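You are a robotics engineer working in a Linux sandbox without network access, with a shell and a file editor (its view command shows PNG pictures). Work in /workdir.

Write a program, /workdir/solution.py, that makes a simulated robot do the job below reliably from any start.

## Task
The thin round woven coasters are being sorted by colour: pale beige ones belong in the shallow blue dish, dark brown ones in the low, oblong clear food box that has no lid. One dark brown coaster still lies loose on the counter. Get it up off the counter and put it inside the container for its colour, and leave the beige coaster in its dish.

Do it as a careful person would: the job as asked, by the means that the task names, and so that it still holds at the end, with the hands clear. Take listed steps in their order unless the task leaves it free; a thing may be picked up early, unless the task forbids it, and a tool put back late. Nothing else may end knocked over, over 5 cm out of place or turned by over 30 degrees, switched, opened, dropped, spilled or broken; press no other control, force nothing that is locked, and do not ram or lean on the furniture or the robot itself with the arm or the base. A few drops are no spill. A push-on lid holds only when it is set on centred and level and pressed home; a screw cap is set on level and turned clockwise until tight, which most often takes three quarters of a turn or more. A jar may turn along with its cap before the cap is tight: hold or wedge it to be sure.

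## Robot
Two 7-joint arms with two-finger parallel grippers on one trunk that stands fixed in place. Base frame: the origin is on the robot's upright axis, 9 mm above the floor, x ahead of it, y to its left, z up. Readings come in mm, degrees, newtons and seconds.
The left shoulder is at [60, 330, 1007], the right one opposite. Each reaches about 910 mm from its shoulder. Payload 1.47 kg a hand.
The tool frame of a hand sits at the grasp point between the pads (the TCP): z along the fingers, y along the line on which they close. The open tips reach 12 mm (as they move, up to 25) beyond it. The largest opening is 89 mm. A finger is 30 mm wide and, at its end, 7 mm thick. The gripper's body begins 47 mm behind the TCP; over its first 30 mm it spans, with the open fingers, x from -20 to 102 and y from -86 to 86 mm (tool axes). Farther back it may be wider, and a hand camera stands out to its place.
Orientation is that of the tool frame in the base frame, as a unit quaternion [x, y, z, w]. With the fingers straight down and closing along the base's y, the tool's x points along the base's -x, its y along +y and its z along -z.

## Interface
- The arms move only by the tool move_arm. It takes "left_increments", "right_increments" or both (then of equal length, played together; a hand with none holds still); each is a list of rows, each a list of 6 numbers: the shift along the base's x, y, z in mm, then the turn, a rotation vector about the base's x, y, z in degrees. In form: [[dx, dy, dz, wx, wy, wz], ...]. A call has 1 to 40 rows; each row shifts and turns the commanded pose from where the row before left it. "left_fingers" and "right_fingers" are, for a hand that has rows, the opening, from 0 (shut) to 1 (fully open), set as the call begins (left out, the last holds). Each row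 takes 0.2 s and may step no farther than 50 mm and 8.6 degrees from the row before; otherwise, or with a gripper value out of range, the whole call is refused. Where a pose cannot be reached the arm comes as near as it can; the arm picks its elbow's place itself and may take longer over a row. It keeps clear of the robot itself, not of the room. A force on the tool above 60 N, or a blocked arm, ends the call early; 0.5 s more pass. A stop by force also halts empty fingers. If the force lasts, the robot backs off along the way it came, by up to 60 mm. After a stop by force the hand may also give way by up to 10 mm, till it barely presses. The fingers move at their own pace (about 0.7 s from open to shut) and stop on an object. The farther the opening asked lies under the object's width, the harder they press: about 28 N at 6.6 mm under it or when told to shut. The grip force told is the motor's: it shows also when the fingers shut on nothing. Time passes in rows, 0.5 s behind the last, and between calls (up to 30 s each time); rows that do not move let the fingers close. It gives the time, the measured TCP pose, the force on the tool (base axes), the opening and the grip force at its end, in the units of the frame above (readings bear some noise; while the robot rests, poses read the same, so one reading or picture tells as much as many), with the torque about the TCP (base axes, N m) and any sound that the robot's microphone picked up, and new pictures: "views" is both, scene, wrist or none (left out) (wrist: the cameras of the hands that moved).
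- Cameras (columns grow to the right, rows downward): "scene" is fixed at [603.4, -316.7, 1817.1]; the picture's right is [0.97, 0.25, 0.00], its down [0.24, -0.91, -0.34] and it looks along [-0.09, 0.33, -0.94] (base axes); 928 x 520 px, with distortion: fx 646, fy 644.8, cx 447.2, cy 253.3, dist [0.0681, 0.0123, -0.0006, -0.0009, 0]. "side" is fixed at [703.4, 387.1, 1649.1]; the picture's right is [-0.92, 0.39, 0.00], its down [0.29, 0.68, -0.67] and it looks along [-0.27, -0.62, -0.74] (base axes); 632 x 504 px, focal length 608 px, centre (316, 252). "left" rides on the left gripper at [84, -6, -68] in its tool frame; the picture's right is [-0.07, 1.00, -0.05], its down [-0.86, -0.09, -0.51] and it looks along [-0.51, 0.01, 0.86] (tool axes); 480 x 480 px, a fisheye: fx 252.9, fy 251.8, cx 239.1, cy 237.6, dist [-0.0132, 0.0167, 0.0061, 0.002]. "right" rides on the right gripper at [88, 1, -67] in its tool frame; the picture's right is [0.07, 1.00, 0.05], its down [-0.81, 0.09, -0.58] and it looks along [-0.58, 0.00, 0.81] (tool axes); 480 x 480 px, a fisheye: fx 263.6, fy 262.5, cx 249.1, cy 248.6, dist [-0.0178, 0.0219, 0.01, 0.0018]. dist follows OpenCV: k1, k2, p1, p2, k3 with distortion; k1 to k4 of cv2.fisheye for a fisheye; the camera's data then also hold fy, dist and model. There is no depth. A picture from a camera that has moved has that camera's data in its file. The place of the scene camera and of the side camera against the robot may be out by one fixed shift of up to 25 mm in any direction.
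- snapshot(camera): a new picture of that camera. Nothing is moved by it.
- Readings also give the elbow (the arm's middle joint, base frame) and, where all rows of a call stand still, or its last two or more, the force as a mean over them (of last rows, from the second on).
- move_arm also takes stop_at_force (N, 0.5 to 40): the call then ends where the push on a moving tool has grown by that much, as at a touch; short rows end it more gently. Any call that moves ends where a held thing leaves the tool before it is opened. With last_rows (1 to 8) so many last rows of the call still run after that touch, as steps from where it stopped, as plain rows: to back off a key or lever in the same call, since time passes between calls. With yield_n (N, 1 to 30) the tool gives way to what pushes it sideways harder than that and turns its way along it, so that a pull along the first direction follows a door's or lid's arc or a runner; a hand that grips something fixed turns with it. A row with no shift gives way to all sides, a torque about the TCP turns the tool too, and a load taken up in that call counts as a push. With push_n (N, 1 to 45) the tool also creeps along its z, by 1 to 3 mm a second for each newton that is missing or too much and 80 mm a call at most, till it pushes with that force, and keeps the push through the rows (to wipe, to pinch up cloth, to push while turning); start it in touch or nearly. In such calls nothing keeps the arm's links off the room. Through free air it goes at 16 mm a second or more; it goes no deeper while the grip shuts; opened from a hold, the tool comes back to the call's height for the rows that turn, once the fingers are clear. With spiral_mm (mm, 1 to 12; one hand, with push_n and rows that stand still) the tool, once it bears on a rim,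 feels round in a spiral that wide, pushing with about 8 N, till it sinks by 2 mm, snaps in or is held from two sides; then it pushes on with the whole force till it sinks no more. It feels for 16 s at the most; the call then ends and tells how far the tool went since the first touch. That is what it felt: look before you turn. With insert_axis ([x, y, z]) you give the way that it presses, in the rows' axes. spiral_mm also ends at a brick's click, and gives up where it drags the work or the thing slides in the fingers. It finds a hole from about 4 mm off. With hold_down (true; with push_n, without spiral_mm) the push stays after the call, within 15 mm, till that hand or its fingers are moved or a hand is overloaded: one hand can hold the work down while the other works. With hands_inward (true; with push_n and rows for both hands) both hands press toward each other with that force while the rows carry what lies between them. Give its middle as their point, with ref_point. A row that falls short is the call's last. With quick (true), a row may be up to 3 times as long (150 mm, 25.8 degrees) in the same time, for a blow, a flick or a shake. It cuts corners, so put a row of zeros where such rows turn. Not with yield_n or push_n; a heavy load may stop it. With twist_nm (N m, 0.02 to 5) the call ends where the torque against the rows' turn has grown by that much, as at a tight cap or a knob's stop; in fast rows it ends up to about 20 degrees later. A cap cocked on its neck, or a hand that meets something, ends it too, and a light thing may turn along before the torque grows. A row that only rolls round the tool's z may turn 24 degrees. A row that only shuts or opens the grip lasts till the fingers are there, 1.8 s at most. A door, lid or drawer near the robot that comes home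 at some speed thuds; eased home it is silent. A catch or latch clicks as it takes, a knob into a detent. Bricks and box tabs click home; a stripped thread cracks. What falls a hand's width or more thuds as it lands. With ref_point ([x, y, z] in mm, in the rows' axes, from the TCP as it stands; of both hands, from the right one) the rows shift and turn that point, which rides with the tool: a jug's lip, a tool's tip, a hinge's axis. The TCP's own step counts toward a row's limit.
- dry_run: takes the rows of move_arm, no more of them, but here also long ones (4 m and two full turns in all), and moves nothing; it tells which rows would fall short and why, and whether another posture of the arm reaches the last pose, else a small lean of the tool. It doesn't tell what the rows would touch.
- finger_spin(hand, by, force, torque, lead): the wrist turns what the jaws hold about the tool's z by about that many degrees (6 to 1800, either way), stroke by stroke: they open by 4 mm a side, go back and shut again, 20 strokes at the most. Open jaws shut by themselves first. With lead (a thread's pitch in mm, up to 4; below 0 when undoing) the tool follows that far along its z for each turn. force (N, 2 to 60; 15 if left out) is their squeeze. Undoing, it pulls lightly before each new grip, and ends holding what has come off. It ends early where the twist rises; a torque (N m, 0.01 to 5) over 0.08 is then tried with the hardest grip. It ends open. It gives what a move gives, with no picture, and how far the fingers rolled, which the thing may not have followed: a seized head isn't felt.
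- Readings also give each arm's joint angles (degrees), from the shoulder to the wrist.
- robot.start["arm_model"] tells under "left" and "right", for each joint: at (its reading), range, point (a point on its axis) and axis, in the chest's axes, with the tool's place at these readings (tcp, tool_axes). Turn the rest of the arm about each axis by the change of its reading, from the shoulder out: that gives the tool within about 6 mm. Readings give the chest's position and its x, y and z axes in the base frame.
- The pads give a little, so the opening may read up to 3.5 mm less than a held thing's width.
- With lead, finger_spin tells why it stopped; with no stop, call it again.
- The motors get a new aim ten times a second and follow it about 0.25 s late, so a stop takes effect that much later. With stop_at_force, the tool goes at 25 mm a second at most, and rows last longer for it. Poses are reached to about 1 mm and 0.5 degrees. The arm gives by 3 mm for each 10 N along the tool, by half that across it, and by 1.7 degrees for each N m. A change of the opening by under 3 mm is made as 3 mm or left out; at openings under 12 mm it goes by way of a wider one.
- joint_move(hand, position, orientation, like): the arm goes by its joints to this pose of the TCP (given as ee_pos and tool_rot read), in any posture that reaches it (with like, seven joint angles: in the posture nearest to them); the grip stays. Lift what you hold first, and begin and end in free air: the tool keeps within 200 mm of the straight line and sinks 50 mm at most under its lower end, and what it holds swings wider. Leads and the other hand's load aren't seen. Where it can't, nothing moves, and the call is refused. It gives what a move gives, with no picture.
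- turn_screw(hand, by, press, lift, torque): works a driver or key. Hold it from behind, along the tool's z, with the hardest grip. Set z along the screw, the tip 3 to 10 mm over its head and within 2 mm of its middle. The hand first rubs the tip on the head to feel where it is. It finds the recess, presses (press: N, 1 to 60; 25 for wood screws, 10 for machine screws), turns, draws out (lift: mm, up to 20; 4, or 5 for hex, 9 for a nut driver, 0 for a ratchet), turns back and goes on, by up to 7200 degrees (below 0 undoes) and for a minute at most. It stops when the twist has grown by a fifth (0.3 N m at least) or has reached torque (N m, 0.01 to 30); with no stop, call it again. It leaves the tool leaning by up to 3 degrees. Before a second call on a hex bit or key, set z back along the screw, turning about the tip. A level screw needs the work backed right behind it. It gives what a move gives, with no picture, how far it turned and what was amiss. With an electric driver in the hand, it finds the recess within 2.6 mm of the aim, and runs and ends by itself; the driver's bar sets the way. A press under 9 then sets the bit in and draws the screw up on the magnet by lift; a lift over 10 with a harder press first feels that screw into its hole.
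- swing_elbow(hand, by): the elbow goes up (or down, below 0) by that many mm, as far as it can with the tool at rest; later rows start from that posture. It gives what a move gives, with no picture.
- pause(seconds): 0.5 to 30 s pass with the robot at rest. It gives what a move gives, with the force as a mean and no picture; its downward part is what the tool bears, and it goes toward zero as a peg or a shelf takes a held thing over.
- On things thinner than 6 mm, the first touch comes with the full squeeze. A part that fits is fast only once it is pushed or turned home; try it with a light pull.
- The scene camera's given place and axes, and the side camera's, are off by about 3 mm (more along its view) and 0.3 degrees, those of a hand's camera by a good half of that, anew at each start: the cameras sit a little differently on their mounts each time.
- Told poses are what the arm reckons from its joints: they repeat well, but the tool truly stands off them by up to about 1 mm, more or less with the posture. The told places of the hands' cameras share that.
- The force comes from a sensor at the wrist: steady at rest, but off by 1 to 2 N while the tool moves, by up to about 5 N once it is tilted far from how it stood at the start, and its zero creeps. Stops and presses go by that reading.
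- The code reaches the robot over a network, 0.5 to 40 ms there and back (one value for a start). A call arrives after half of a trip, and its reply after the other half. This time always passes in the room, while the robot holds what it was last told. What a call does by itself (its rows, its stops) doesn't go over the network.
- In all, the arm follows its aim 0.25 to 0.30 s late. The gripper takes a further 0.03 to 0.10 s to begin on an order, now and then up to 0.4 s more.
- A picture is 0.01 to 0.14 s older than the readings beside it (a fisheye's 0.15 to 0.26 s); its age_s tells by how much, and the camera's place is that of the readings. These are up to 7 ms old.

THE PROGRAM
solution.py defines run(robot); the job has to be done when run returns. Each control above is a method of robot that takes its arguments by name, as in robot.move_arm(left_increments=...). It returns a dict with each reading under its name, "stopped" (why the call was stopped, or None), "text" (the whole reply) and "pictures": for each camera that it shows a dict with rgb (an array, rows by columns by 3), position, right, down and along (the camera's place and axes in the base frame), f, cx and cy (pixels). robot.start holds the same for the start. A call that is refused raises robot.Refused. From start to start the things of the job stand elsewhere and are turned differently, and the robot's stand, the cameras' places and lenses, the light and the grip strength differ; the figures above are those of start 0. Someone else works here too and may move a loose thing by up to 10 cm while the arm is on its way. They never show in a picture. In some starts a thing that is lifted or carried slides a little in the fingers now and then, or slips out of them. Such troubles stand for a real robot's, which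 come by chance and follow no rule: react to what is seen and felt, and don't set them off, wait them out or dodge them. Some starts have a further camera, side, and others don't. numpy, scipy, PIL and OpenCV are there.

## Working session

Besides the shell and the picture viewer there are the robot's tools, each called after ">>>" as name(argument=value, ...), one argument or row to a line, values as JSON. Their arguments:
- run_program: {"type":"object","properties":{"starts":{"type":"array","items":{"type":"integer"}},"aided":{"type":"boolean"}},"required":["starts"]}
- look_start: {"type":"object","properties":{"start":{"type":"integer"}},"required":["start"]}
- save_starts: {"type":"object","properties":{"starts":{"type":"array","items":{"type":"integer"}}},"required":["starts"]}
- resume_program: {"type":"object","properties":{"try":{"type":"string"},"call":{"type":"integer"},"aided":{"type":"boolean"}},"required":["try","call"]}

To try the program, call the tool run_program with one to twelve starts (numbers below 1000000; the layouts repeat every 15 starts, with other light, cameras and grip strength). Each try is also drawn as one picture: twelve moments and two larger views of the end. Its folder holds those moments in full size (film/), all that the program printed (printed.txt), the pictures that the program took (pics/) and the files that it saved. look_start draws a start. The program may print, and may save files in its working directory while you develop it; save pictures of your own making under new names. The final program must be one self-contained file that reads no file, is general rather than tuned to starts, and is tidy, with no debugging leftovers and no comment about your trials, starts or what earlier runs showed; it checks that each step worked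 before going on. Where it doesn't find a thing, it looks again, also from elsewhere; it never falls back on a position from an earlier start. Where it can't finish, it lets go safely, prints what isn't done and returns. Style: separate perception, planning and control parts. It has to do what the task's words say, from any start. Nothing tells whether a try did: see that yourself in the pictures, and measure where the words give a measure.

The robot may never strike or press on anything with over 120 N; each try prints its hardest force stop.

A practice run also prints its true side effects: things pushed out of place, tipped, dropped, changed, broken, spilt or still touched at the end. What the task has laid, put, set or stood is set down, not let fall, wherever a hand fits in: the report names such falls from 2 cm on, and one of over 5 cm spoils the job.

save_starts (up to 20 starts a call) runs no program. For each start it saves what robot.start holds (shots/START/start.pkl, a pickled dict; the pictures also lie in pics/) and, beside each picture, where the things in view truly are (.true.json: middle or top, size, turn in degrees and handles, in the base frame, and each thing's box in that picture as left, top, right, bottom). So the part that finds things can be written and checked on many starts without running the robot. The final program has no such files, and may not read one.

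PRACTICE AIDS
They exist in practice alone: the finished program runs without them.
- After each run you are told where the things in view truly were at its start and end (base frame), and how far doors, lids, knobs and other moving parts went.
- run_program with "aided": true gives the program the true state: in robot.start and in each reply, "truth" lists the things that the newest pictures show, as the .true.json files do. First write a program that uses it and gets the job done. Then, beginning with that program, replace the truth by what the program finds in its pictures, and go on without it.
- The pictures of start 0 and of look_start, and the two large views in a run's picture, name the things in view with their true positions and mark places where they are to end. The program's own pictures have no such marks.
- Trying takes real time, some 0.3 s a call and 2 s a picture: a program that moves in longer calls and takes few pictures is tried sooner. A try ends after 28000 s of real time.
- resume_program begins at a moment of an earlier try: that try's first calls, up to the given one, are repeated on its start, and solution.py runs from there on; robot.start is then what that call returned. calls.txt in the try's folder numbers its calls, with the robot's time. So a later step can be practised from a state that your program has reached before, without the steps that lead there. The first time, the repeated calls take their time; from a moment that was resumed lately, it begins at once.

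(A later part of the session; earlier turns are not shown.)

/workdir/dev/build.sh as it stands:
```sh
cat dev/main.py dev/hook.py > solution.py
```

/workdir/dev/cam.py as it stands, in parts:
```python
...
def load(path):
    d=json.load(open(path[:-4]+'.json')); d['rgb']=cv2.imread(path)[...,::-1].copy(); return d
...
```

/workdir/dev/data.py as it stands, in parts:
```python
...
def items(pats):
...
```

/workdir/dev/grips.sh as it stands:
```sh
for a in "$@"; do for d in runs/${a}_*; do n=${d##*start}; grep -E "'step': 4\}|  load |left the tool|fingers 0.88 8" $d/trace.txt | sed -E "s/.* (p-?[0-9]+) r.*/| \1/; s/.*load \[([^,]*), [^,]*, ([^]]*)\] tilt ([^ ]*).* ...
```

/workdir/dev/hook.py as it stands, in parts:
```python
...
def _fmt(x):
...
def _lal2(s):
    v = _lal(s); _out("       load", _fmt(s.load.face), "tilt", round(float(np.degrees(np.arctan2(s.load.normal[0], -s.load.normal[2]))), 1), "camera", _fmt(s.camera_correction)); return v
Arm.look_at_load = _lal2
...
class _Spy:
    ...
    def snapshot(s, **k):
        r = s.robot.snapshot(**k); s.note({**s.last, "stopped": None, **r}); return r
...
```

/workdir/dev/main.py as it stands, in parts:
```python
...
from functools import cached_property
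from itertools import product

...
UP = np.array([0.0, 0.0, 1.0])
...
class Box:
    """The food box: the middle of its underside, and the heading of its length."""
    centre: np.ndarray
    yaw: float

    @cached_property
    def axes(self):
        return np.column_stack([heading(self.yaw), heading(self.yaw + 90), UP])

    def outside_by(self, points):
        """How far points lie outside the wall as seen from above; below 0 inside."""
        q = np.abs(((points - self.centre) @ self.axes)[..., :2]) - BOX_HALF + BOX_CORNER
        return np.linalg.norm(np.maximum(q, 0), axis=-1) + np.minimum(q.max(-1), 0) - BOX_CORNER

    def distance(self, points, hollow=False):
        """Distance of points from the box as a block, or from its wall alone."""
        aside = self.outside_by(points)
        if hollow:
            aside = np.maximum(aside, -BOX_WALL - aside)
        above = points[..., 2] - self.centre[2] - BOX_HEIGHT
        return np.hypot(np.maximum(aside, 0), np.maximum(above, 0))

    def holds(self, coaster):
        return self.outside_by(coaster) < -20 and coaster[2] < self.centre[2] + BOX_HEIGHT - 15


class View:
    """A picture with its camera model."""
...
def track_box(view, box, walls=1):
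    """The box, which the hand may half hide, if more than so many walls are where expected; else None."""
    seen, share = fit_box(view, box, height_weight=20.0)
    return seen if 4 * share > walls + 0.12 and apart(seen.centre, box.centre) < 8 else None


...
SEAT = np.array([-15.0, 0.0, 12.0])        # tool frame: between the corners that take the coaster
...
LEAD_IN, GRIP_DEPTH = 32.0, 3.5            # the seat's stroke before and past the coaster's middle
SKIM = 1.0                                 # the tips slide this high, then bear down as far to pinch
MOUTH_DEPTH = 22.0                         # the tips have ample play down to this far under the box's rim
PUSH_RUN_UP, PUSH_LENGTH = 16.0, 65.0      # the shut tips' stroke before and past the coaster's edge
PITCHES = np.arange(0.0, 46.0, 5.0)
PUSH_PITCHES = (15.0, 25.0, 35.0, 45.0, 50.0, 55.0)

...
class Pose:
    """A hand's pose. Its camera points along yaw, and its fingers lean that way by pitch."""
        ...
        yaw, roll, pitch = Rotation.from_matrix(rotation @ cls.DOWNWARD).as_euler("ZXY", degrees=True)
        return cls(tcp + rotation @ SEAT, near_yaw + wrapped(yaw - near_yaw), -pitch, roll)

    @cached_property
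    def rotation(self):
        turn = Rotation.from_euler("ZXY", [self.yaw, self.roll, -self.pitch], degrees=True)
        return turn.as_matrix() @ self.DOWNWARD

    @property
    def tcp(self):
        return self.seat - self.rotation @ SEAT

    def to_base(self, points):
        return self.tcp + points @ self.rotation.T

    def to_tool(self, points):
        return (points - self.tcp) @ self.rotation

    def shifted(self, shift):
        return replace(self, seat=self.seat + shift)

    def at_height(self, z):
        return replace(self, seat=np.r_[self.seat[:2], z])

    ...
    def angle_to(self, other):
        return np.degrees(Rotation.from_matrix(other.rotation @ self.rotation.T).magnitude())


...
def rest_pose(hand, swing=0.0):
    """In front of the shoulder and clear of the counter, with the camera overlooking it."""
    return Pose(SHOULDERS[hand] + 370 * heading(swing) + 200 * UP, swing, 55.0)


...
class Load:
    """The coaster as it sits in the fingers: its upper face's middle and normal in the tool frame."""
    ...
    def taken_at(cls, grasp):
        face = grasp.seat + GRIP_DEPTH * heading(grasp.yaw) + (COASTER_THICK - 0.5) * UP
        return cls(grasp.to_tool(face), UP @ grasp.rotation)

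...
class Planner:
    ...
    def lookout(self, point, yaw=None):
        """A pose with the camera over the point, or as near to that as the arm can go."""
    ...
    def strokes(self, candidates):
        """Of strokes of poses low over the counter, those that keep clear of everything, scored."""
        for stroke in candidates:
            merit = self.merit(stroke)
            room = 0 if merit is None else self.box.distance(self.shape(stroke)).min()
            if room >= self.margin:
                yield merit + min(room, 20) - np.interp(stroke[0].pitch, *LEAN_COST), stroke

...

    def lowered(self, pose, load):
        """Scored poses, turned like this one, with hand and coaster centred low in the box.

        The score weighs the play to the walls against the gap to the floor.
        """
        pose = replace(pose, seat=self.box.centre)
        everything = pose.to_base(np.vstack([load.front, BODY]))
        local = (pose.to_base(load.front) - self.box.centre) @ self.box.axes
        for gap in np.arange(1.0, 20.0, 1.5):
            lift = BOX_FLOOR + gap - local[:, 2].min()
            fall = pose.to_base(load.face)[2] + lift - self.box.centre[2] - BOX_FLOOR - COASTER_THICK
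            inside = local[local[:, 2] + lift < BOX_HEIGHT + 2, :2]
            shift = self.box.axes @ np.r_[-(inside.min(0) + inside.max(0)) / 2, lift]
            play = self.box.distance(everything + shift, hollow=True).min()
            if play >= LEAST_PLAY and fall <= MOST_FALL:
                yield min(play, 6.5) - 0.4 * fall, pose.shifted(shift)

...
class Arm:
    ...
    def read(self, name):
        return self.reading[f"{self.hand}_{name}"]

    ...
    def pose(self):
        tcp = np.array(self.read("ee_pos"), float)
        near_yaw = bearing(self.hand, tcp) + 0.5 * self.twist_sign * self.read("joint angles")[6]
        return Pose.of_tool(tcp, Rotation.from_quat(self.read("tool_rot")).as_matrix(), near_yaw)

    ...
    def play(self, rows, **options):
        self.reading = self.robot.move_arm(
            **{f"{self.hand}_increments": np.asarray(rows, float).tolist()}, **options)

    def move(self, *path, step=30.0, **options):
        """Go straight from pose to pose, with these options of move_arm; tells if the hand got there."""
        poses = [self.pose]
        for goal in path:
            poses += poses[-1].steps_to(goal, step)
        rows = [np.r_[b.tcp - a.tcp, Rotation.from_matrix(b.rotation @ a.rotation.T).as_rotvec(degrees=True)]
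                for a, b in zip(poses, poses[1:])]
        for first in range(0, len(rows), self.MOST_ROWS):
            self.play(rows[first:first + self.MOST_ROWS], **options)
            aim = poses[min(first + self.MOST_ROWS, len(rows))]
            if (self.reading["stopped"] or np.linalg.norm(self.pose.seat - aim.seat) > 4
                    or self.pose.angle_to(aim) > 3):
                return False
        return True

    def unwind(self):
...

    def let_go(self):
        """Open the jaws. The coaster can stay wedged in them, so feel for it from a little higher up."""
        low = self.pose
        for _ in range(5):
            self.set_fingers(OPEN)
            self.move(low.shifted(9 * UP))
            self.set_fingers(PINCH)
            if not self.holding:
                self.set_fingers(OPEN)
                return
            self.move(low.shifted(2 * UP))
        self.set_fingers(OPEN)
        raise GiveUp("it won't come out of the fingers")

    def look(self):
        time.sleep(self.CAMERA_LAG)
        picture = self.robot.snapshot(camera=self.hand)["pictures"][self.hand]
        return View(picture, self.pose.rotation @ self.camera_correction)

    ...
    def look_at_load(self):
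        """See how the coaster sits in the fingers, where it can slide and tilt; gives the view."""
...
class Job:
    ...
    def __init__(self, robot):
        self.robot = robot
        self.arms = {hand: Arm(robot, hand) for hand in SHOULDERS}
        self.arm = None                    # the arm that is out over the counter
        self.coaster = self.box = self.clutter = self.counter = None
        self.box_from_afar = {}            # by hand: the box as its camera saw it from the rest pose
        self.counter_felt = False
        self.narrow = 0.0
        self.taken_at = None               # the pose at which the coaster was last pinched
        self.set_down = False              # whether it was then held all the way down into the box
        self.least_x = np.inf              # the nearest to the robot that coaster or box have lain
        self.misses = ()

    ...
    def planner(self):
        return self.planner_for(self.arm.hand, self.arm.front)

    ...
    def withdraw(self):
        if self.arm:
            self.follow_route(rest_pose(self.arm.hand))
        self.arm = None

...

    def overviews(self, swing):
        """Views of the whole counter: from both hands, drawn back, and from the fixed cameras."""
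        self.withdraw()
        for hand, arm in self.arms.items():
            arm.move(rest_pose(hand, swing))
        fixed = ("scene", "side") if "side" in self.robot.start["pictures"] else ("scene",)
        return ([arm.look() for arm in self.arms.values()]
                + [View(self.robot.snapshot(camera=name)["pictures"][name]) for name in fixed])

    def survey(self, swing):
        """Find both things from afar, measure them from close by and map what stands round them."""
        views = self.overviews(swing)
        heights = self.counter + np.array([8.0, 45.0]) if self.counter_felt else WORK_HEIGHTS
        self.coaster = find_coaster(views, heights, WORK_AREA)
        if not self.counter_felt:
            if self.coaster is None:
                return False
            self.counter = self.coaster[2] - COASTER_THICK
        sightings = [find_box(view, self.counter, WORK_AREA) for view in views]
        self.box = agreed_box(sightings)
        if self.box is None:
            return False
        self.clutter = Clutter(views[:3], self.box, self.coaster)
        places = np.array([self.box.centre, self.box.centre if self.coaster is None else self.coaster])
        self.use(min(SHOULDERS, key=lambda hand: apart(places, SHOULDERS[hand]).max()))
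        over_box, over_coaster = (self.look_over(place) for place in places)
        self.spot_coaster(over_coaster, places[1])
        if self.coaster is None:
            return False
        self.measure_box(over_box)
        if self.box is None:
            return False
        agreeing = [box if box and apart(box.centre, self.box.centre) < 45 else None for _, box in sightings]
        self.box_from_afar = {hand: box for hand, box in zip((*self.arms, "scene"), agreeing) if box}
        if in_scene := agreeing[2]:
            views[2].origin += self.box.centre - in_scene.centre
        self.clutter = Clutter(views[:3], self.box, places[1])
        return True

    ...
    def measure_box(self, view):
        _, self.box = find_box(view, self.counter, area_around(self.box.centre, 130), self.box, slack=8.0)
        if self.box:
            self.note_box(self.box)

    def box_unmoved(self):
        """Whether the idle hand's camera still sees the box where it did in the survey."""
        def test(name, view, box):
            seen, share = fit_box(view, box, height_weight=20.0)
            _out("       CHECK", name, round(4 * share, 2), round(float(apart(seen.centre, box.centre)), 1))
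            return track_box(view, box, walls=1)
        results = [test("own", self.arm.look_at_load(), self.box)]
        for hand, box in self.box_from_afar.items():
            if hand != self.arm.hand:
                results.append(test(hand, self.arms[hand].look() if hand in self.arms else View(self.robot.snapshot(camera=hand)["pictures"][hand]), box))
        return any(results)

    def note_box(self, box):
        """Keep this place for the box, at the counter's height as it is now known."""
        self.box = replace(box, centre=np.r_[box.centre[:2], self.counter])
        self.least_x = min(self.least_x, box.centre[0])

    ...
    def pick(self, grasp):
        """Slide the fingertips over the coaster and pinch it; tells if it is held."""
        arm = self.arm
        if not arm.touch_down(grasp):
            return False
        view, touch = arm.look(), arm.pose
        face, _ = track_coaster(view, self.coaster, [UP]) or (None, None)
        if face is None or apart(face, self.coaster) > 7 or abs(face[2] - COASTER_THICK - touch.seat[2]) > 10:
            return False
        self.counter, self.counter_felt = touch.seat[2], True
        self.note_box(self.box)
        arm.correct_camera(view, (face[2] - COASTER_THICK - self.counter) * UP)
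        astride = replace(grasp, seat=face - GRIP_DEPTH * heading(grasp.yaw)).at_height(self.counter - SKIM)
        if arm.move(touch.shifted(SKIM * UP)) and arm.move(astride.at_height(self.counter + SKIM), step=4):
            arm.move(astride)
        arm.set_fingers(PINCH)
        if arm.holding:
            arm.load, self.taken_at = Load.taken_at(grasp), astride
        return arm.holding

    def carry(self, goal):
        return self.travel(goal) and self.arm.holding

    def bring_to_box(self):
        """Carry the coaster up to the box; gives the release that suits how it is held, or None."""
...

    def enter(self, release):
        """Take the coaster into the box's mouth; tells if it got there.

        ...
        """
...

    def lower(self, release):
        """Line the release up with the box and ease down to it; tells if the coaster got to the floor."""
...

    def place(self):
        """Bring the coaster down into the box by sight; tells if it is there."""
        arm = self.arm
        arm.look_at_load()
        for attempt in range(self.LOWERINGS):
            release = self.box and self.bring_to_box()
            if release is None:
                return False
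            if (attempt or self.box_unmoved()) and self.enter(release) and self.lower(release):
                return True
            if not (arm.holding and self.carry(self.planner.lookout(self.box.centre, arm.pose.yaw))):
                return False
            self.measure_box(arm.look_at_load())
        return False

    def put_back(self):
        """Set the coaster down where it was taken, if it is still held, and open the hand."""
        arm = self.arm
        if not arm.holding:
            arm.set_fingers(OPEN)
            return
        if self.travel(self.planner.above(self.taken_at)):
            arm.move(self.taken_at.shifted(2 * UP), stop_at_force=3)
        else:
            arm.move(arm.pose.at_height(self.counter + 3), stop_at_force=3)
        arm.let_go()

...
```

```bash
cd /workdir && cp dev/main.py dev/main_v9.py && python3 - <<'E'
s=open('dev/main.py').read()
def sub(old,new):
    global s
    assert s.count(old)==1,(s.count(old),old)
    s=s.replace(old,new)
def between(a,b,new):
    global s
    s=s[:s.index(a)]+new+s[s.index(b):]
sub('''SKIM = 1.0                                 # the tips slide this high, then bear down as far to pinch
''','''SKIM = 1.0                                 # the tips slide this high, then bear down as far to pinch
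FIRM_HOLD, WEAK_HOLD = 10.0, 6.5           # how far the coaster's upper face is over the tips
''')
sub('''PUSH_PITCHES = (15.0''','''ROCK_PITCHES = np.arange(-5.0, 61.0, 5.0)
PUSH_PITCHES = (15.0''')
sub('''    @cached_property
    def front(self):
        """Points on the fingers and on both edges''','''    @property
    def hold(self):
        """How far the coaster could slide before it leaves the fingers."""
        return (self.face - SEAT) @ self.normal

    @cached_property
    def front(self):
        """Points on the fingers and on both edges''')
sub('''    def lowered(self, pose, load):
''','''    def rocking(self, pose):
        """The two poses, leaning less and more than this one, between which the hand is free to rock."""
        def free(pitch):
            return any(self.strokes([[replace(pose, pitch=pitch)]]))

        sides = ROCK_PITCHES[ROCK_PITCHES < pose.pitch][::-1], ROCK_PITCHES[ROCK_PITCHES > pose.pitch]
        return [replace(pose, pitch=[pose.pitch, *takewhile(free, side)][-1]) for side in sides]

    def lowered(self, pose, load):
''')
sub('from itertools import product','from itertools import product, takewhile')
sub('''            aim = poses[min(first + self.MOST_ROWS, len(rows))]
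            if (self.reading["stopped"] or np.linalg.norm(self.pose.seat - aim.seat) > 4
                    or self.pose.angle_to(aim) > 3):
                return False
        return True
''','''            if not self.settles_at(poses[min(first + self.MOST_ROWS, len(rows))]):
                return False
        return True

    def settles_at(self, aim):
        """Whether the hand comes to rest at this pose; it is given a moment if it still lags."""
        def within(error):
            return np.linalg.norm(self.pose.seat - aim.seat) < error and self.pose.angle_to(aim) < error

        if not (self.reading["stopped"] or within(1.5)):
            self.play(np.zeros((1, 6)))
        return not self.reading["stopped"] and within(3.5)
''')
sub('''    def let_go(self):
''','''    def work_in(self, rocking):
        """Rock between two poses, so that the counter walks the coaster up the pads."""
        middle = self.pose
        for _ in range(4):
            rocked = self.move(*rocking, *rocking, middle, stop_at_force=15)
            self.look_at_load()
            if not rocked or self.load.hold > FIRM_HOLD:
                return

    def let_go(self):
''')
between('    def overviews(self, swing):','    def survey(self, swing):','''    def look(self, camera):
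        if camera in self.arms:
            return self.arms[camera].look()
        return View(self.robot.snapshot(camera=camera)["pictures"][camera])

    def overviews(self, swing):
        """Views of the whole counter from all cameras, with both hands drawn back."""
        self.withdraw()
        for hand, arm in self.arms.items():
            arm.move(rest_pose(hand, swing))
        return [self.look(camera) for camera in self.cameras]

''')
sub('''        self.arm = None                    # the arm''','''        self.cameras = [*self.arms, "scene"] + ["side"] * ("side" in robot.start["pictures"])
        self.arm = None                    # the arm''')
sub('# by hand: the box as its camera saw it from the rest pose','# by camera: the box as it showed in the overview')
sub('{hand: box for hand, box in zip((*self.arms, "scene"), agreeing) if box}','{camera: box for camera, box in zip(self.cameras, agreeing) if box}')
between('    def box_unmoved(self):','    def note_box(self, box):','''    def box_unmoved(self):
        """Whether a camera that has stood still since the overview sees the box where it did then."""
        return any(track_box(self.look(camera), box, walls=2)
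                   for camera, box in self.box_from_afar.items() if camera != self.arm.hand)

''')
sub('''            arm.load, self.taken_at = Load.taken_at(grasp), astride
''','''            arm.load, self.taken_at = Load.taken_at(grasp), astride
            arm.move(skimming)
            arm.work_in(self.planner.rocking(skimming))
''')
sub('''        if arm.move(touch.shifted(SKIM * UP)) and arm.move(astride.at_height(self.counter + SKIM), step=4):
''','''        skimming = astride.at_height(self.counter + SKIM)
        if arm.move(touch.shifted(SKIM * UP)) and arm.move(skimming, step=4):
''')
between('    def place(self):','    def put_back(self):','''    def place(self):
        """Bring the coaster down into the box by sight; tells if it is there.

        It isn't taken over the rim if it has slid to the ends of the fingers on the way.
        """
        arm = self.arm
        least_hold = min(WEAK_HOLD, arm.load.hold - 2) if len(self.misses) < 6 else -np.inf
        for attempt in range(self.LOWERINGS):
            release = self.box and self.bring_to_box()
            if release is None:
                return False
            arm.look_at_load()
            if arm.load.hold < least_hold:
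                return False
            if (attempt or self.box_unmoved()) and self.enter(release) and self.lower(release):
                return True
            if not (arm.holding and self.carry(self.planner.lookout(self.box.centre, arm.pose.yaw))):
                return False
            self.measure_box(arm.look_at_load())
        return False

''')
open('dev/main.py','w').write(s)
h=open('dev/hook.py').read()
h=h.replace('"camera", _fmt(s.camera_correction))','"hold", _fmt(s.load.hold), "w", s.read("width"), "camera", _fmt(s.camera_correction))')
open('dev/hook.py','w').write(h)
open('dev/grips.sh','w').write(r'''for a in "$@"; do for d in runs/${a}_*; do n=${d##*start}; grep -E "'step': 4\}|  load |left the tool|force': 15|'step': 18|'step': 45" $d/trace.txt | sed -E "s/.*'step': 18.*/^/; s/.*'step': 45.*/>/; s/^[^P]*Pose[^p]* (p-?[0-9]+) [^p]* p(-?[0-9]+) .*force': 15. -> (.).*/\1..\2\3/; s/.* (p-?[0-9]+) r.*/| \1/; s/.*load .* tilt ([^.]*).* hold ([^ ]*). w.*/\2@\1/; s/.*left the tool.*/SLIP/" | tr '\n' ' ' | sed "s#^#L$((n%15)) ${d#runs/} #"; echo; done; done | sort -V
''')
E
sh dev/build.sh; python3 -c "import ast;ast.parse(open('/workdir/solution.py').read())"
```

```text
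(no output)
```

>>> run_program(
  starts=[195,196,197,198,199,200,201,202,203,204,205,206],
  aided=true,
)

```text
start 195: the program ran to its end; ended at 86 s after 54 calls; force stops 0; side effects: none; picture: runs/042_start195/film.png
truly, at the start (base frame, mm): woven coaster middle [762.0, -27.0, 914.0], turned -79.0 degrees; foodbox top [571.0, -172.0, 915.0], turned 126.0 degrees; food box middle [571.0, -172.0, 944.0], turned 126.0 degrees
truly, at the end (base frame, mm): woven coaster middle [568.0, -174.0, 918.0], turned -89.0 degrees; foodbox top [571.0, -172.0, 915.0], turned 126.0 degrees; food box middle [571.0, -172.0, 944.0], turned 126.0 degrees
truly, parts that move: blender pulse button slides from 0 (shut) to 4 (open) mm: -0 at the start, -0 to -0 on the way, -0 at the end
The dark coaster has been set down in the food box.

start 196: the program ran to its end; ended at 81 s after 44 calls; force stops 0; side effects: none; picture: runs/042_start196/film.png
truly, at the start (base frame, mm): woven coaster middle [600.0, 250.0, 932.0], turned 128.0 degrees; foodbox top [668.0, 96.0, 933.0], turned -173.0 degrees; food box middle [668.0, 96.0, 961.0], turned -173.0 degrees
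truly, at the end (base frame, mm): woven coaster middle [669.0, 99.0, 936.0], turned 42.0 degrees; foodbox top [668.0, 96.0, 933.0], turned -173.0 degrees; woven coaster middle [699.0, 495.0, 942.0], turned -85.0 degrees; shallow dish middle [699.0, 495.0, 944.0], turned -85.0 degrees; back left burner knob middle [544.0, -475.0, 837.0], turned to 0.0 degrees (shut 0.0, open 180.0); food box middle [668.0, 96.0, 961.0], turned -173.0 degrees
truly, parts that move: back left burner knob turns from 0 (shut) to 180 (open) degrees: 0 at the start, 0 to 0 on the way, 0 at the end
The dark coaster has been set down in the food box.

start 197: the program ran to its end; ended at 78 s after 45 calls; force stops 0; side effects: none; picture: runs/042_start197/film.png
truly, at the start (base frame, mm): woven coaster middle [682.0, 147.0, 928.0], turned 30.0 degrees; foodbox top [762.0, -87.0, 929.0], turned -116.0 degrees
truly, at the end (base frame, mm): woven coaster middle [760.0, -86.0, 932.0], turned -37.0 degrees; foodbox top [762.0, -87.0, 929.0], turned -116.0 degrees
The dark coaster has been set down in the food box.

start 198: the program ran to its end; ended at 119 s after 69 calls; force stops 0; side effects: none; picture: runs/042_start198/film.png
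truly, at the start (base frame, mm): woven coaster middle [597.0, 258.0, 918.0], turned -171.0 degrees; foodbox top [648.0, -18.0, 919.0], turned -106.0 degrees; food box middle [648.0, -18.0, 947.0], turned -106.0 degrees; woven coaster middle [627.0, 397.0, 928.0], turned -88.0 degrees; shallow dish middle [627.0, 397.0, 930.0], turned -88.0 degrees
truly, at the end (base frame, mm): woven coaster middle [648.0, -19.0, 922.0], turned -140.0 degrees; foodbox top [648.0, -18.0, 919.0], turned -106.0 degrees; woven coaster middle [627.0, 397.0, 928.0], turned -88.0 degrees; shallow dish middle [627.0, 397.0, 930.0], turned -88.0 degrees; back left burner knob middle [471.0, -502.0, 823.0], turned to 0.0 degrees (shut 0.0, open 180.0)
truly, parts that move: back left burner knob turns from 0 (shut) to 180 (open) degrees: 0 at the start, 0 to 0 on the way, 0 at the end
The dark coaster has been set down in the food box.

start 199: the program ran to its end; ended at 126 s after 69 calls; force stops 0; side effects: none; picture: runs/042_start199/film.png
truly, at the start (base frame, mm): woven coaster middle [680.0, 101.0, 932.0], turned 69.0 degrees; foodbox top [750.0, -74.0, 933.0], turned -37.0 degrees
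truly, at the end (base frame, mm): woven coaster middle [747.0, -73.0, 936.0], turned 64.0 degrees; foodbox top [750.0, -74.0, 933.0], turned -37.0 degrees; woven coaster middle [744.0, 366.0, 942.0], turned -89.0 degrees; shallow dish middle [744.0, 366.0, 944.0], turned -89.0 degrees
The dark coaster has been set down in the food box.

start 200: the program ran to its end; ended at 85 s after 49 calls; force stops 0; side effects: none; picture: runs/042_start200/film.png
truly, at the start (base frame, mm): woven coaster middle [607.0, 144.0, 925.0], turned -92.0 degrees; foodbox top [596.0, -119.0, 926.0], turned -4.0 degrees; food box middle [596.0, -119.0, 955.0], turned -4.0 degrees
truly, at the end (base frame, mm): woven coaster middle [595.0, -116.0, 929.0], turned -150.0 degrees; foodbox top [596.0, -119.0, 926.0], turned -4.0 degrees; food box middle [596.0, -119.0, 955.0], turned -4.0 degrees; woven coaster middle [708.0, 385.0, 936.0], turned -90.0 degrees; shallow dish middle [708.0, 385.0, 937.0], turned -90.0 degrees
truly, parts that move: igniter button slides from 0 (shut) to 4 (open) mm: -0 at the start, -0 to -0 on the way, -0 at the end
The dark coaster has been set down in the food box.

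start 201: the program ran to its end; ended at 255 s after 148 calls; force stops 0; side effects: none; picture: runs/042_start201/film.png
truly, at the start (base frame, mm): woven coaster middle [653.0, 214.0, 924.0], turned -168.0 degrees; foodbox top [706.0, 35.0, 925.0], turned -52.0 degrees; food box middle [706.0, 35.0, 953.0], turned -52.0 degrees
truly, at the end (base frame, mm): woven coaster middle [709.0, 27.0, 928.0], turned 138.0 degrees; foodbox top [706.0, 35.0, 925.0], turned -52.0 degrees; woven coaster middle [656.0, 488.0, 934.0], turned -84.0 degrees; shallow dish middle [656.0, 488.0, 936.0], turned -84.0 degrees
truly, parts that move: back left burner knob turns from 0 (shut) to 180 (open) degrees: 0 at the start, 0 to 0 on the way, 0 at the end
The dark coaster has been set down in the food box.

start 202: the program ran to its end; ended at 75 s after 45 calls; force stops 0; side effects: none; picture: runs/042_start202/film.png
truly, at the start (base frame, mm): woven coaster middle [623.0, 135.0, 921.0], turned 84.0 degrees; foodbox top [612.0, -32.0, 922.0], turned 59.0 degrees; food box middle [612.0, -32.0, 951.0], turned 59.0 degrees
truly, at the end (base frame, mm): woven coaster middle [609.0, -31.0, 925.0], turned 26.0 degrees; foodbox top [612.0, -32.0, 922.0], turned 59.0 degrees; woven coaster middle [740.0, 392.0, 932.0], turned -95.0 degrees; shallow dish middle [740.0, 392.0, 933.0], turned -95.0 degrees
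The dark coaster has been set down in the food box.

start 203: the program ran to its end; ended at 78 s after 46 calls; force stops 0; side effects: none; picture: runs/042_start203/film.png
truly, at the start (base frame, mm): woven coaster middle [642.0, 152.0, 919.0], turned -29.0 degrees; foodbox top [693.0, -129.0, 920.0], turned -59.0 degrees; food box middle [693.0, -129.0, 948.0], turned -59.0 degrees
truly, at the end (base frame, mm): woven coaster middle [691.0, -131.0, 923.0], turned -25.0 degrees; foodbox top [693.0, -129.0, 920.0], turned -59.0 degrees; food box middle [693.0, -129.0, 948.0], turned -59.0 degrees
The dark coaster has been set down in the food box.

start 204: the program ran to its end; ended at 141 s after 73 calls; force stops 0; side effects: none; picture: runs/042_start204/film.png
truly, at the start (base frame, mm): woven coaster middle [779.0, 96.0, 932.0], turned -124.0 degrees; foodbox top [641.0, -143.0, 933.0], turned -150.0 degrees; food box middle [641.0, -143.0, 962.0], turned -150.0 degrees
truly, at the end (base frame, mm): woven coaster middle [638.0, -143.0, 936.0], turned 155.0 degrees; foodbox top [641.0, -143.0, 933.0], turned -150.0 degrees; food box middle [641.0, -143.0, 962.0], turned -150.0 degrees
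truly, parts that move: blender pulse button slides from 0 (shut) to 4 (open) mm: -0 at the start, -0 to -0 on the way, -0 at the end
The dark coaster has been set down in the food box.

start 205: the program ran to its end; ended at 74 s after 46 calls; force stops 0; side effects: none; picture: runs/042_start205/film.png
truly, at the start (base frame, mm): woven coaster middle [811.0, 138.0, 922.0], turned -75.0 degrees; foodbox top [692.0, -116.0, 923.0], turned 76.0 degrees; food box middle [692.0, -116.0, 951.0], turned 76.0 degrees
truly, at the end (base frame, mm): woven coaster middle [691.0, -116.0, 926.0], turned -70.0 degrees; foodbox top [692.0, -116.0, 923.0], turned 76.0 degrees; food box middle [692.0, -116.0, 951.0], turned 76.0 degrees
The dark coaster has been set down in the food box.

start 206: the program ran to its end; ended at 86 s after 45 calls; force stops 0; side effects: none; picture: runs/042_start206/film.png
truly, at the start (base frame, mm): woven coaster middle [679.0, 104.0, 931.0], turned -176.0 degrees; foodbox top [711.0, -35.0, 932.0], turned -180.0 degrees
truly, at the end (base frame, mm): woven coaster middle [717.0, -36.0, 935.0], turned -166.0 degrees; foodbox top [711.0, -35.0, 932.0], turned -180.0 degrees
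The dark coaster has been set down in the food box.
```

```bash
cd /workdir && python3 dev/sum.py 042; sh dev/grips.sh 042
```

```text
042_start195 L0 r survey pick! put_back pick place free  coaster[762.0, -27.0]->[758.0, 36.0] end[-3. -2.  3.] | 
042_start196 L1 l survey pick place free  end[1. 3. 3.] | 
042_start197 L2 r survey pick track! place free  end[-2.  1.  3.] | 
042_start198 L3 l survey pick place! free put_back pick place free  end[ 0. -1.  3.] | 
042_start199 L4 rlr survey pick! put_back push pick track! place free  coaster[680.0, 101.0]->[744.0, 73.0] coaster[744.0, 73.0]->[692.0, 120.0] end[-3.  1.  3.] | 
042_start200 L5 l survey pick! put_back pick place free  coaster[607.0, 144.0]->[618.0, 63.0] end[-1.  3.  3.] | 
042_start201 L6 l survey pick place! free put_back pick place! free put_back pick place! free put_back survey pick place free  end[ 3. -8.  3.] | 
042_start202 L7 l survey pick place free  end[-3.  1.  3.] | 
042_start203 L8 r survey pick track! place free  end[-2. -2.  3.] | 
042_start204 L9 l survey pick place! free put_back pick place free  end[-3.  0.  3.] | 
042_start205 L10 l survey pick place free  end[-1.  0.  3.] | 
042_start206 L11 rl survey pick place free  end[ 6. -1.  3.] | 
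L0 042_start195 ^ | p35 p25..50T 6.5@35 p25..50T 7.6@35 p25..50T 8.5@35 p25..50T 9.1@40 ^ 9.5@40 > 6.7@40 ^ 
L1 042_start196 | p5 p-5..40T 6.0@10 p-5..40T 8.7@10 p-5..40T 11.0@15 ^ 11.9@15 > 11.6@15 ^ 
L2 042_start197 | p35 p25..50T 7.4@35 p25..50T 7.9@40 p25..50T 9.4@40 p25..50T 10.3@40 ^ 10.3@40 > 10.5@40 ^ 
L3 042_start198 | p10 p-5..45F 6.6@21 ^ ^ | p0 p-5..30T 4.8@5 p-5..30T 5.2@5 p-5..30T 6.7@5 p-5..30F 5.5@5 ^ 5.5@5 > 5.8@5 ^ 
L4 042_start199 ^ ^ | p35 p25..40T 5.0@35 p25..40T 6.0@35 p25..40T 5.4@35 p25..40T 5.9@35 ^ 6.2@35 > 4.2@35 ^ 
L5 042_start200 ^ | p15 p-5..40T 7.9@20 p-5..40T 10.1@25 ^ 9.7@25 > 10.8@25 ^ 
L6 042_start201 | p15 p-5..30T 6.9@20 p-5..30T 8.1@20 p-5..30T 10.3@20 ^ ^ | p5 p-5..20T 6.2@10 p-5..20T 7.0@10 p-5..20T 7.9@10 p-5..20T 9.7@10 ^ ^ | p20 p10..45T 6.8@25 p10..45T 9.5@25 p10..45T 9.8@30 p10..45T 11.6@30 ^ ^ | p15 p-5..30T 7.8@20 p-5..30T 8.0@20 p-5..30T 11.0@20 ^ 11.0@20 > 10.8@20 ^ 
L7 042_start202 | p0 p-5..15T 7.4@0 p-5..15T 7.7@0 p-5..15T 8.5@0 p-5..15T 8.8@0 ^ 8.8@0 > 8.8@0 ^ 
L8 042_start203 | p30 p20..45T 6.3@35 p20..45T 6.2@35 p20..45T 8.3@35 p20..45T 9.9@35 ^ 9.6@35 > 9.8@35 ^ 
L9 042_start204 | p30 p25..60T 7.8@30 p25..60T 8.6@35 p25..60T 10.3@35 ^ 5.1@35 ^ | p35 p25..60T 6.9@35 p25..60T 8.7@35 p25..60T 9.7@40 p25..60T 11.3@40 ^ 10.8@40 > 8.0@40 ^ 
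L10 042_start205 | p35 p25..45T 6.1@35 p25..45T 6.8@35 p25..45T 7.9@35 p25..45T 7.6@40 ^ 7.9@40 > 4.2@40 ^ 
L11 042_start206 | p30 p10..60T 6.8@35 p10..60T 8.8@35 p10..60F 7.4@24 ^ 7.3@24 > 7.2@24 ^ 
```

```bash
cd /workdir && grep -v "true " runs/042_start201/trace.txt | cut -c1-260 | sed -n 20,48p; echo; grep -v "true " runs/042_start198/trace.txt | sed -E 's/Pose\[[^]]*\]//2g' | cut -c1-260 | sed -n 20,90p; grep -h "STOP" runs/042_start206/trace.txt | cut -c1-260
```

```text
  32.1 move (Pose[663.5 244.4 930. ] y69 p15 r0){'stop_at_force': 4} -> True [0.00s]
       STOP stopped in row 8 (left hand): the force on the tool changed by as much as was asked; the commanded pose now li [([668.2, 255.5, 935.8], [0.1, -0.1, 0.7], [0.01, -0.01, -0.01])]
  34.2 move (Pose[663.5 244.4 906. ] y69 p15 r0){'step': 2, 'stop_at_force': 3} -> False [0.00s]
  34.2 track_coaster  -> ([652.34, 213.62, 924.43], [0.0, 0.0, 1.0]) [0.01s]
  35.4 move (Pose[664.2 244.9 921.3] y69 p15 r0) -> True [0.00s]
  38.0 move (Pose[651.1 210.3 921.3] y69 p15 r0){'step': 4} -> True [0.00s]
  38.8 move (Pose[651.1 210.3 919.3] y69 p15 r0) -> True [0.00s]
       fingers 0.88 88.3 26.5
  41.1 move (Pose[651.1 210.3 921.3] y69 p15 r0) -> True [0.00s]
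  46.5 move (Pose[651.1 210.3 921.3] y69 p-5 r0, Pose[651.1 210.3 921.3] y69 p30 r0, Pose[651.1 210.3 921.3] y69 p-5 r0, Pose[651.1 210.3 921.3] y69 p30 r0, Pose[650.7 210.7 921. ] y69 p15 r0){'stop_at_force': 15} -> True [0.01s]
  46.5 track_coaster  -> ([651.59, 213.74, 929.33], [0.02, 0.08, 1.0]) [0.09s]
       load [-10.81, -0.0, 6.13] tilt 20.0 hold 6.95 w 88.3 camera [0.49, 0.24, -1.81]
  52.3 move (Pose[651.1 210.3 921.3] y69 p-5 r0, Pose[651.1 210.3 921.3] y69 p30 r0, Pose[651.1 210.3 921.3] y69 p-5 r0, Pose[651.1 210.3 921.3] y69 p30 r0, Pose[650.7 210.7 921. ] y69 p15 r0){'stop_at_force': 15} -> True [0.01s]
  52.3 track_coaster  -> ([652.37, 211.98, 929.84], [0.03, 0.08, 1.0]) [0.10s]
       load [-10.24, -0.0, 5.08] tilt 20.0 hold 8.13 w 88.3 camera [0.49, 0.26, -1.81]
  57.4 move (Pose[651.1 210.3 921.3] y69 p-5 r0, Pose[651.1 210.3 921.3] y69 p30 r0, Pose[651.1 210.3 921.3] y69 p-5 r0, Pose[651.1 210.3 921.3] y69 p30 r0, Pose[650.7 210.7 921. ] y69 p15 r0){'stop_at_force': 15} -> True [0.01s]
  57.4 track_coaster  -> ([651.31, 213.6, 931.22], [0.04, 0.08, 1.0]) [0.10s]
       load [-9.68, 0.0, 2.98] tilt 20.0 hold 10.30 w 88.3 camera [0.49, 0.26, -1.81]
  57.4 pick  -> True [0.39s]
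  60.3 move (Pose[ 650.3  211.  1003.7] y69 p15 r0){'step': 18} -> False [0.00s]
  60.3 place  -> False [0.12s]
  61.1 move (Pose[ 651.1  210.3 1003.4] y69 p15 r0) -> True [0.00s]
  65.0 move (Pose[651.1 210.3 921.3] y69 p15 r0){'stop_at_force': 3} -> True [0.00s]
       fingers 1.0 89.0 0.1
  67.2 move (Pose[651.7 210.4 930.1] y70 p15 r-0) -> True [0.00s]
       fingers 0.88 78.1 0.1
       fingers 1.0 89.0 0.0
  70.3 let_go  -> None [0.01s]
  70.3 put_back  -> None [0.02s]

  31.2 move (Pose[607.9 225.9 927.9] y-70 p10 r0){'stop_at_force': 4} -> True [0.00s]
       STOP stopped in row 8 (left hand): the force on the tool changed by as much as was asked; the commanded pose now li [([611.9, 213.8, 929.8], [0.0, 0.1, 0.9], [-0.01, 0.06, 0.01])]
  33.3 move (Pose[607.9 225.9 903.9] y-70 p10 r0){'step': 2, 'stop_at_force': 3} -> False [0.00s]
  33.3 track_coaster  -> ([597.57, 256.23, 922.16], [0.0, 0.0, 1.0]) [0.01s]
  34.4 move (Pose[607.7 225.7 916.3] y-70 p10 r0) -> True [0.00s]
  36.7 move (Pose[596.4 259.5 916.3] y-70 p10 r0){'step': 4} -> True [0.00s]
  37.5 move (Pose[596.4 259.5 914.3] y-70 p10 r0) -> True [0.00s]
       fingers 0.88 88.0 22.3
  40.0 move (Pose[596.4 259.5 916.3] y-70 p10 r0) -> True [0.00s]
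  46.9 move (Pose[596.4 259.5 916.3] y-70 p-5 r0,  y-70 p45 r0,  y-70 p-5 r0,  y-70 p45 r0,  y-70 p10 r0){'stop_at_force': 15} -> False [0.01s]
  46.9 track_coaster  -> ([596.7, 258.12, 925.68], [0.06, -0.17, 0.98]) [0.09s]
       load [-11.08, 0.0, 6.38] tilt 21.0 hold 6.65 w 88.4 camera [-0.16, -0.65, 0.86]
  46.9 pick  -> True [0.15s]
  49.8 move (Pose[ 596.4  261.  1006. ] y-70 p11 r0){'step': 18} -> False [0.00s]
  49.8 place  -> False [0.09s]
  50.6 move (Pose[ 596.4  259.5 1006.5] y-70 p10 r0) -> True [0.00s]
       STOP stopped in row 4 (left hand): the force on the tool changed by as much as was asked; the commanded pose now li [([600.9, 246.9, 934.2], [-0.1, 0.2, 0.7], [-0.05, 0.01, -0.01])]
  55.0 move (Pose[596.4 259.5 916.3] y-70 p10 r0){'stop_at_force': 3} -> False [0.01s]
       fingers 1.0 88.8 0.1
  57.1 move (Pose[596.5 258.9 928.8] y-70 p10 r0) -> True [0.00s]
       fingers 0.88 78.0 0.1
       fingers 1.0 88.8 0.1
  60.2 let_go  -> None [0.01s]
  60.2 put_back  -> None [0.02s]
  61.7 move (Pose[596.4 259.  998.4] y-70 p10 r0){'step': 18} -> True [0.00s]
  64.1 move (Pose[ 512.2  270.1 1008.4] y-8 p15 r0) -> True [0.00s]
  64.1 find_coaster  -> [597.96, 258.02, 920.64] [0.02s]
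       hand left
  64.1 choose  -> Pose[619.7 234.5 915.3] y-47 p0 r0 [0.30s]
  66.8 move (Pose[619.7 234.5 998.3] y-47 p0 r0) -> True [0.00s]
  66.8 find_coaster  -> [598.17, 257.49, 921.39] [0.02s]
  66.8 approach  -> Pose[619.5 233.6 915.3] y-48 p0 r0 [0.32s]
  70.7 move (Pose[619.5 233.6 927.3] y-48 p0 r0){'stop_at_force': 4} -> True [0.00s]
       STOP stopped in row 9 (left hand): the force on the tool changed by as much as was asked; the commanded pose now li [([629.3, 222.6, 927.2], [0.1, 0.5, 0.9], [-0.08, 0.04, -0.01])]
  73.1 move (Pose[619.5 233.6 903.3] y-48 p0 r0){'step': 2, 'stop_at_force': 3} -> False [0.00s]
  73.1 track_coaster  -> ([597.79, 257.07, 921.02], [0.0, 0.0, 1.0]) [0.01s]
  74.1 move (Pose[619.3 233.8 916.2] y-48 p-0 r0) -> True [0.00s]
  76.5 move (Pose[595.5 259.7 916.2] y-48 p0 r0){'step': 4} -> True [0.00s]
  77.3 move (Pose[595.5 259.7 914.2] y-48 p0 r0) -> True [0.00s]
       fingers 0.88 88.4 20.5
  79.7 move (Pose[595.5 259.7 916.2] y-48 p0 r0) -> True [0.00s]
  85.0 move (Pose[595.5 259.7 916.2] y-48 p-5 r0,  y-48 p30 r0,  y-48 p-5 r0,  y-48 p30 r0,  y-48 p0 r-0){'stop_at_force': 15} -> True [0.01s]
  85.0 track_coaster  -> ([598.03, 257.79, 922.81], [0.05, -0.06, 1.0]) [0.09s]
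       load [-11.99, 0.0, 7.4] tilt 5.0 hold 4.85 w 88.4 camera [-0.16, -0.71, 0.67]
  89.9 move (Pose[595.5 259.7 916.2] y-48 p-5 r0,  y-48 p30 r0,  y-48 p-5 r0,  y-48 p30 r0,  y-48 p0 r-0){'stop_at_force': 15} -> True [0.01s]
  89.9 track_coaster  -> ([598.04, 256.62, 921.93], [0.06, -0.06, 1.0]) [0.09s]
       load [-11.82, -0.0, 6.98] tilt 5.0 hold 5.28 w 88.4 camera [-0.16, -0.56, 0.67]
  94.9 move (Pose[595.5 259.7 916.2] y-48 p-5 r0,  y-48 p30 r0,  y-48 p-5 r0,  y-48 p30 r0,  y-48 p0 r-0){'stop_at_force': 15} -> True [0.01s]
  94.9 track_coaster  -> ([597.77, 256.39, 922.4], [0.06, -0.06, 1.0]) [0.09s]
       load [-11.06, 0.0, 5.62] tilt 5.0 hold 6.70 w 88.4 camera [-0.16, -0.48, 0.67]
       STOP stopped in row 13 (left hand): the force on the tool changed by as much as was asked; the commanded pose now l [([605.7, 248.6, 928.0], [0.4, 0.9, 2.1], [-0.08, 0.07, 0.0])]
  98.2 move (Pose[595.5 259.7 916.2] y-48 p-5 r0,  y-48 p30 r0,  y-48 p-5 r0,  y-48 p30 r0,  y-48 p0 r-0){'stop_at_force': 15} -> False [0.00s]
  98.2 track_coaster  -> ([597.73, 257.67, 921.58], [0.07, -0.08, 0.99]) [0.10s]
       load [-11.93, -0.0, 6.68] tilt 5.0 hold 5.57 w 88.4 camera [-0.16, -0.43, 0.67]
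  98.2 pick  -> True [0.48s]
 100.3 move (Pose[ 595.6  260.  1003.8] y-49 p-1 r-0){'step': 18} -> True [0.00s]
 102.0 move (Pose[ 618.2  135.  1002.3] y-16 p10 r-0) -> True [0.00s]
 102.0 track_coaster  -> ([620.46, 134.12, 1008.57], [-0.09, 0.03, 1.0]) [0.10s]
       load [-12.07, -0.0, 6.65] tilt 5.0 hold 5.58 w 88.4 camera [-0.16, -0.73, 0.67]
 102.0 track_box  -> Box[652.  -10.  908.7] 73.7 [0.01s]
 102.0 box_unmoved  -> True [0.02s]
 105.4 move (Pose[ 646.1  -18.9 1002.3] y-16 p10 r0,  y-16 p10 r0,  y-16 p10 r0){'step': 45} -> True [0.00s]
 105.4 track_coaster  -> ([648.32, -18.68, 964.47], [-0.08, 0.02, 1.0]) [0.09s]
       load [-11.88, -0.0, 6.41] tilt 5.0 hold 5.84 w 88.4 camera [-0.16, -0.2, 0.67]
 105.4 track_box  -> Box[648.  -18.6 913.7] 74.2 [0.01s]
 107.7 move (Pose[645.7 -18.  958.4] y-16 p10 r-0,  y-16 p10 r-0){'stop_at_force': 4} -> True [0.00s]
 107.7 place  -> True [0.37s]
       fingers 1.0 88.8 0.2
 109.8 move (Pose[645.6 -18.2 940. ] y-16 p10 r0) -> True [0.00s]
       fingers 0.88 78.0 0.1
       fingers 1.0 88.8 0.0
       STOP stopped in row 8 (left hand): the force on the tool changed by as much as was asked; the commanded pose now li [([675.8, 64.2, 945.8], [0.4, -0.2, 0.8], [-0.02, 0.05, 0.0])]
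       STOP stopped in row 17 (left hand): the force on the tool changed by as much as was asked; the commanded pose now l [([679.9, 98.4, 945.1], [-0.9, -0.5, 1.5], [-0.04, -0.05, -0.03])]
```

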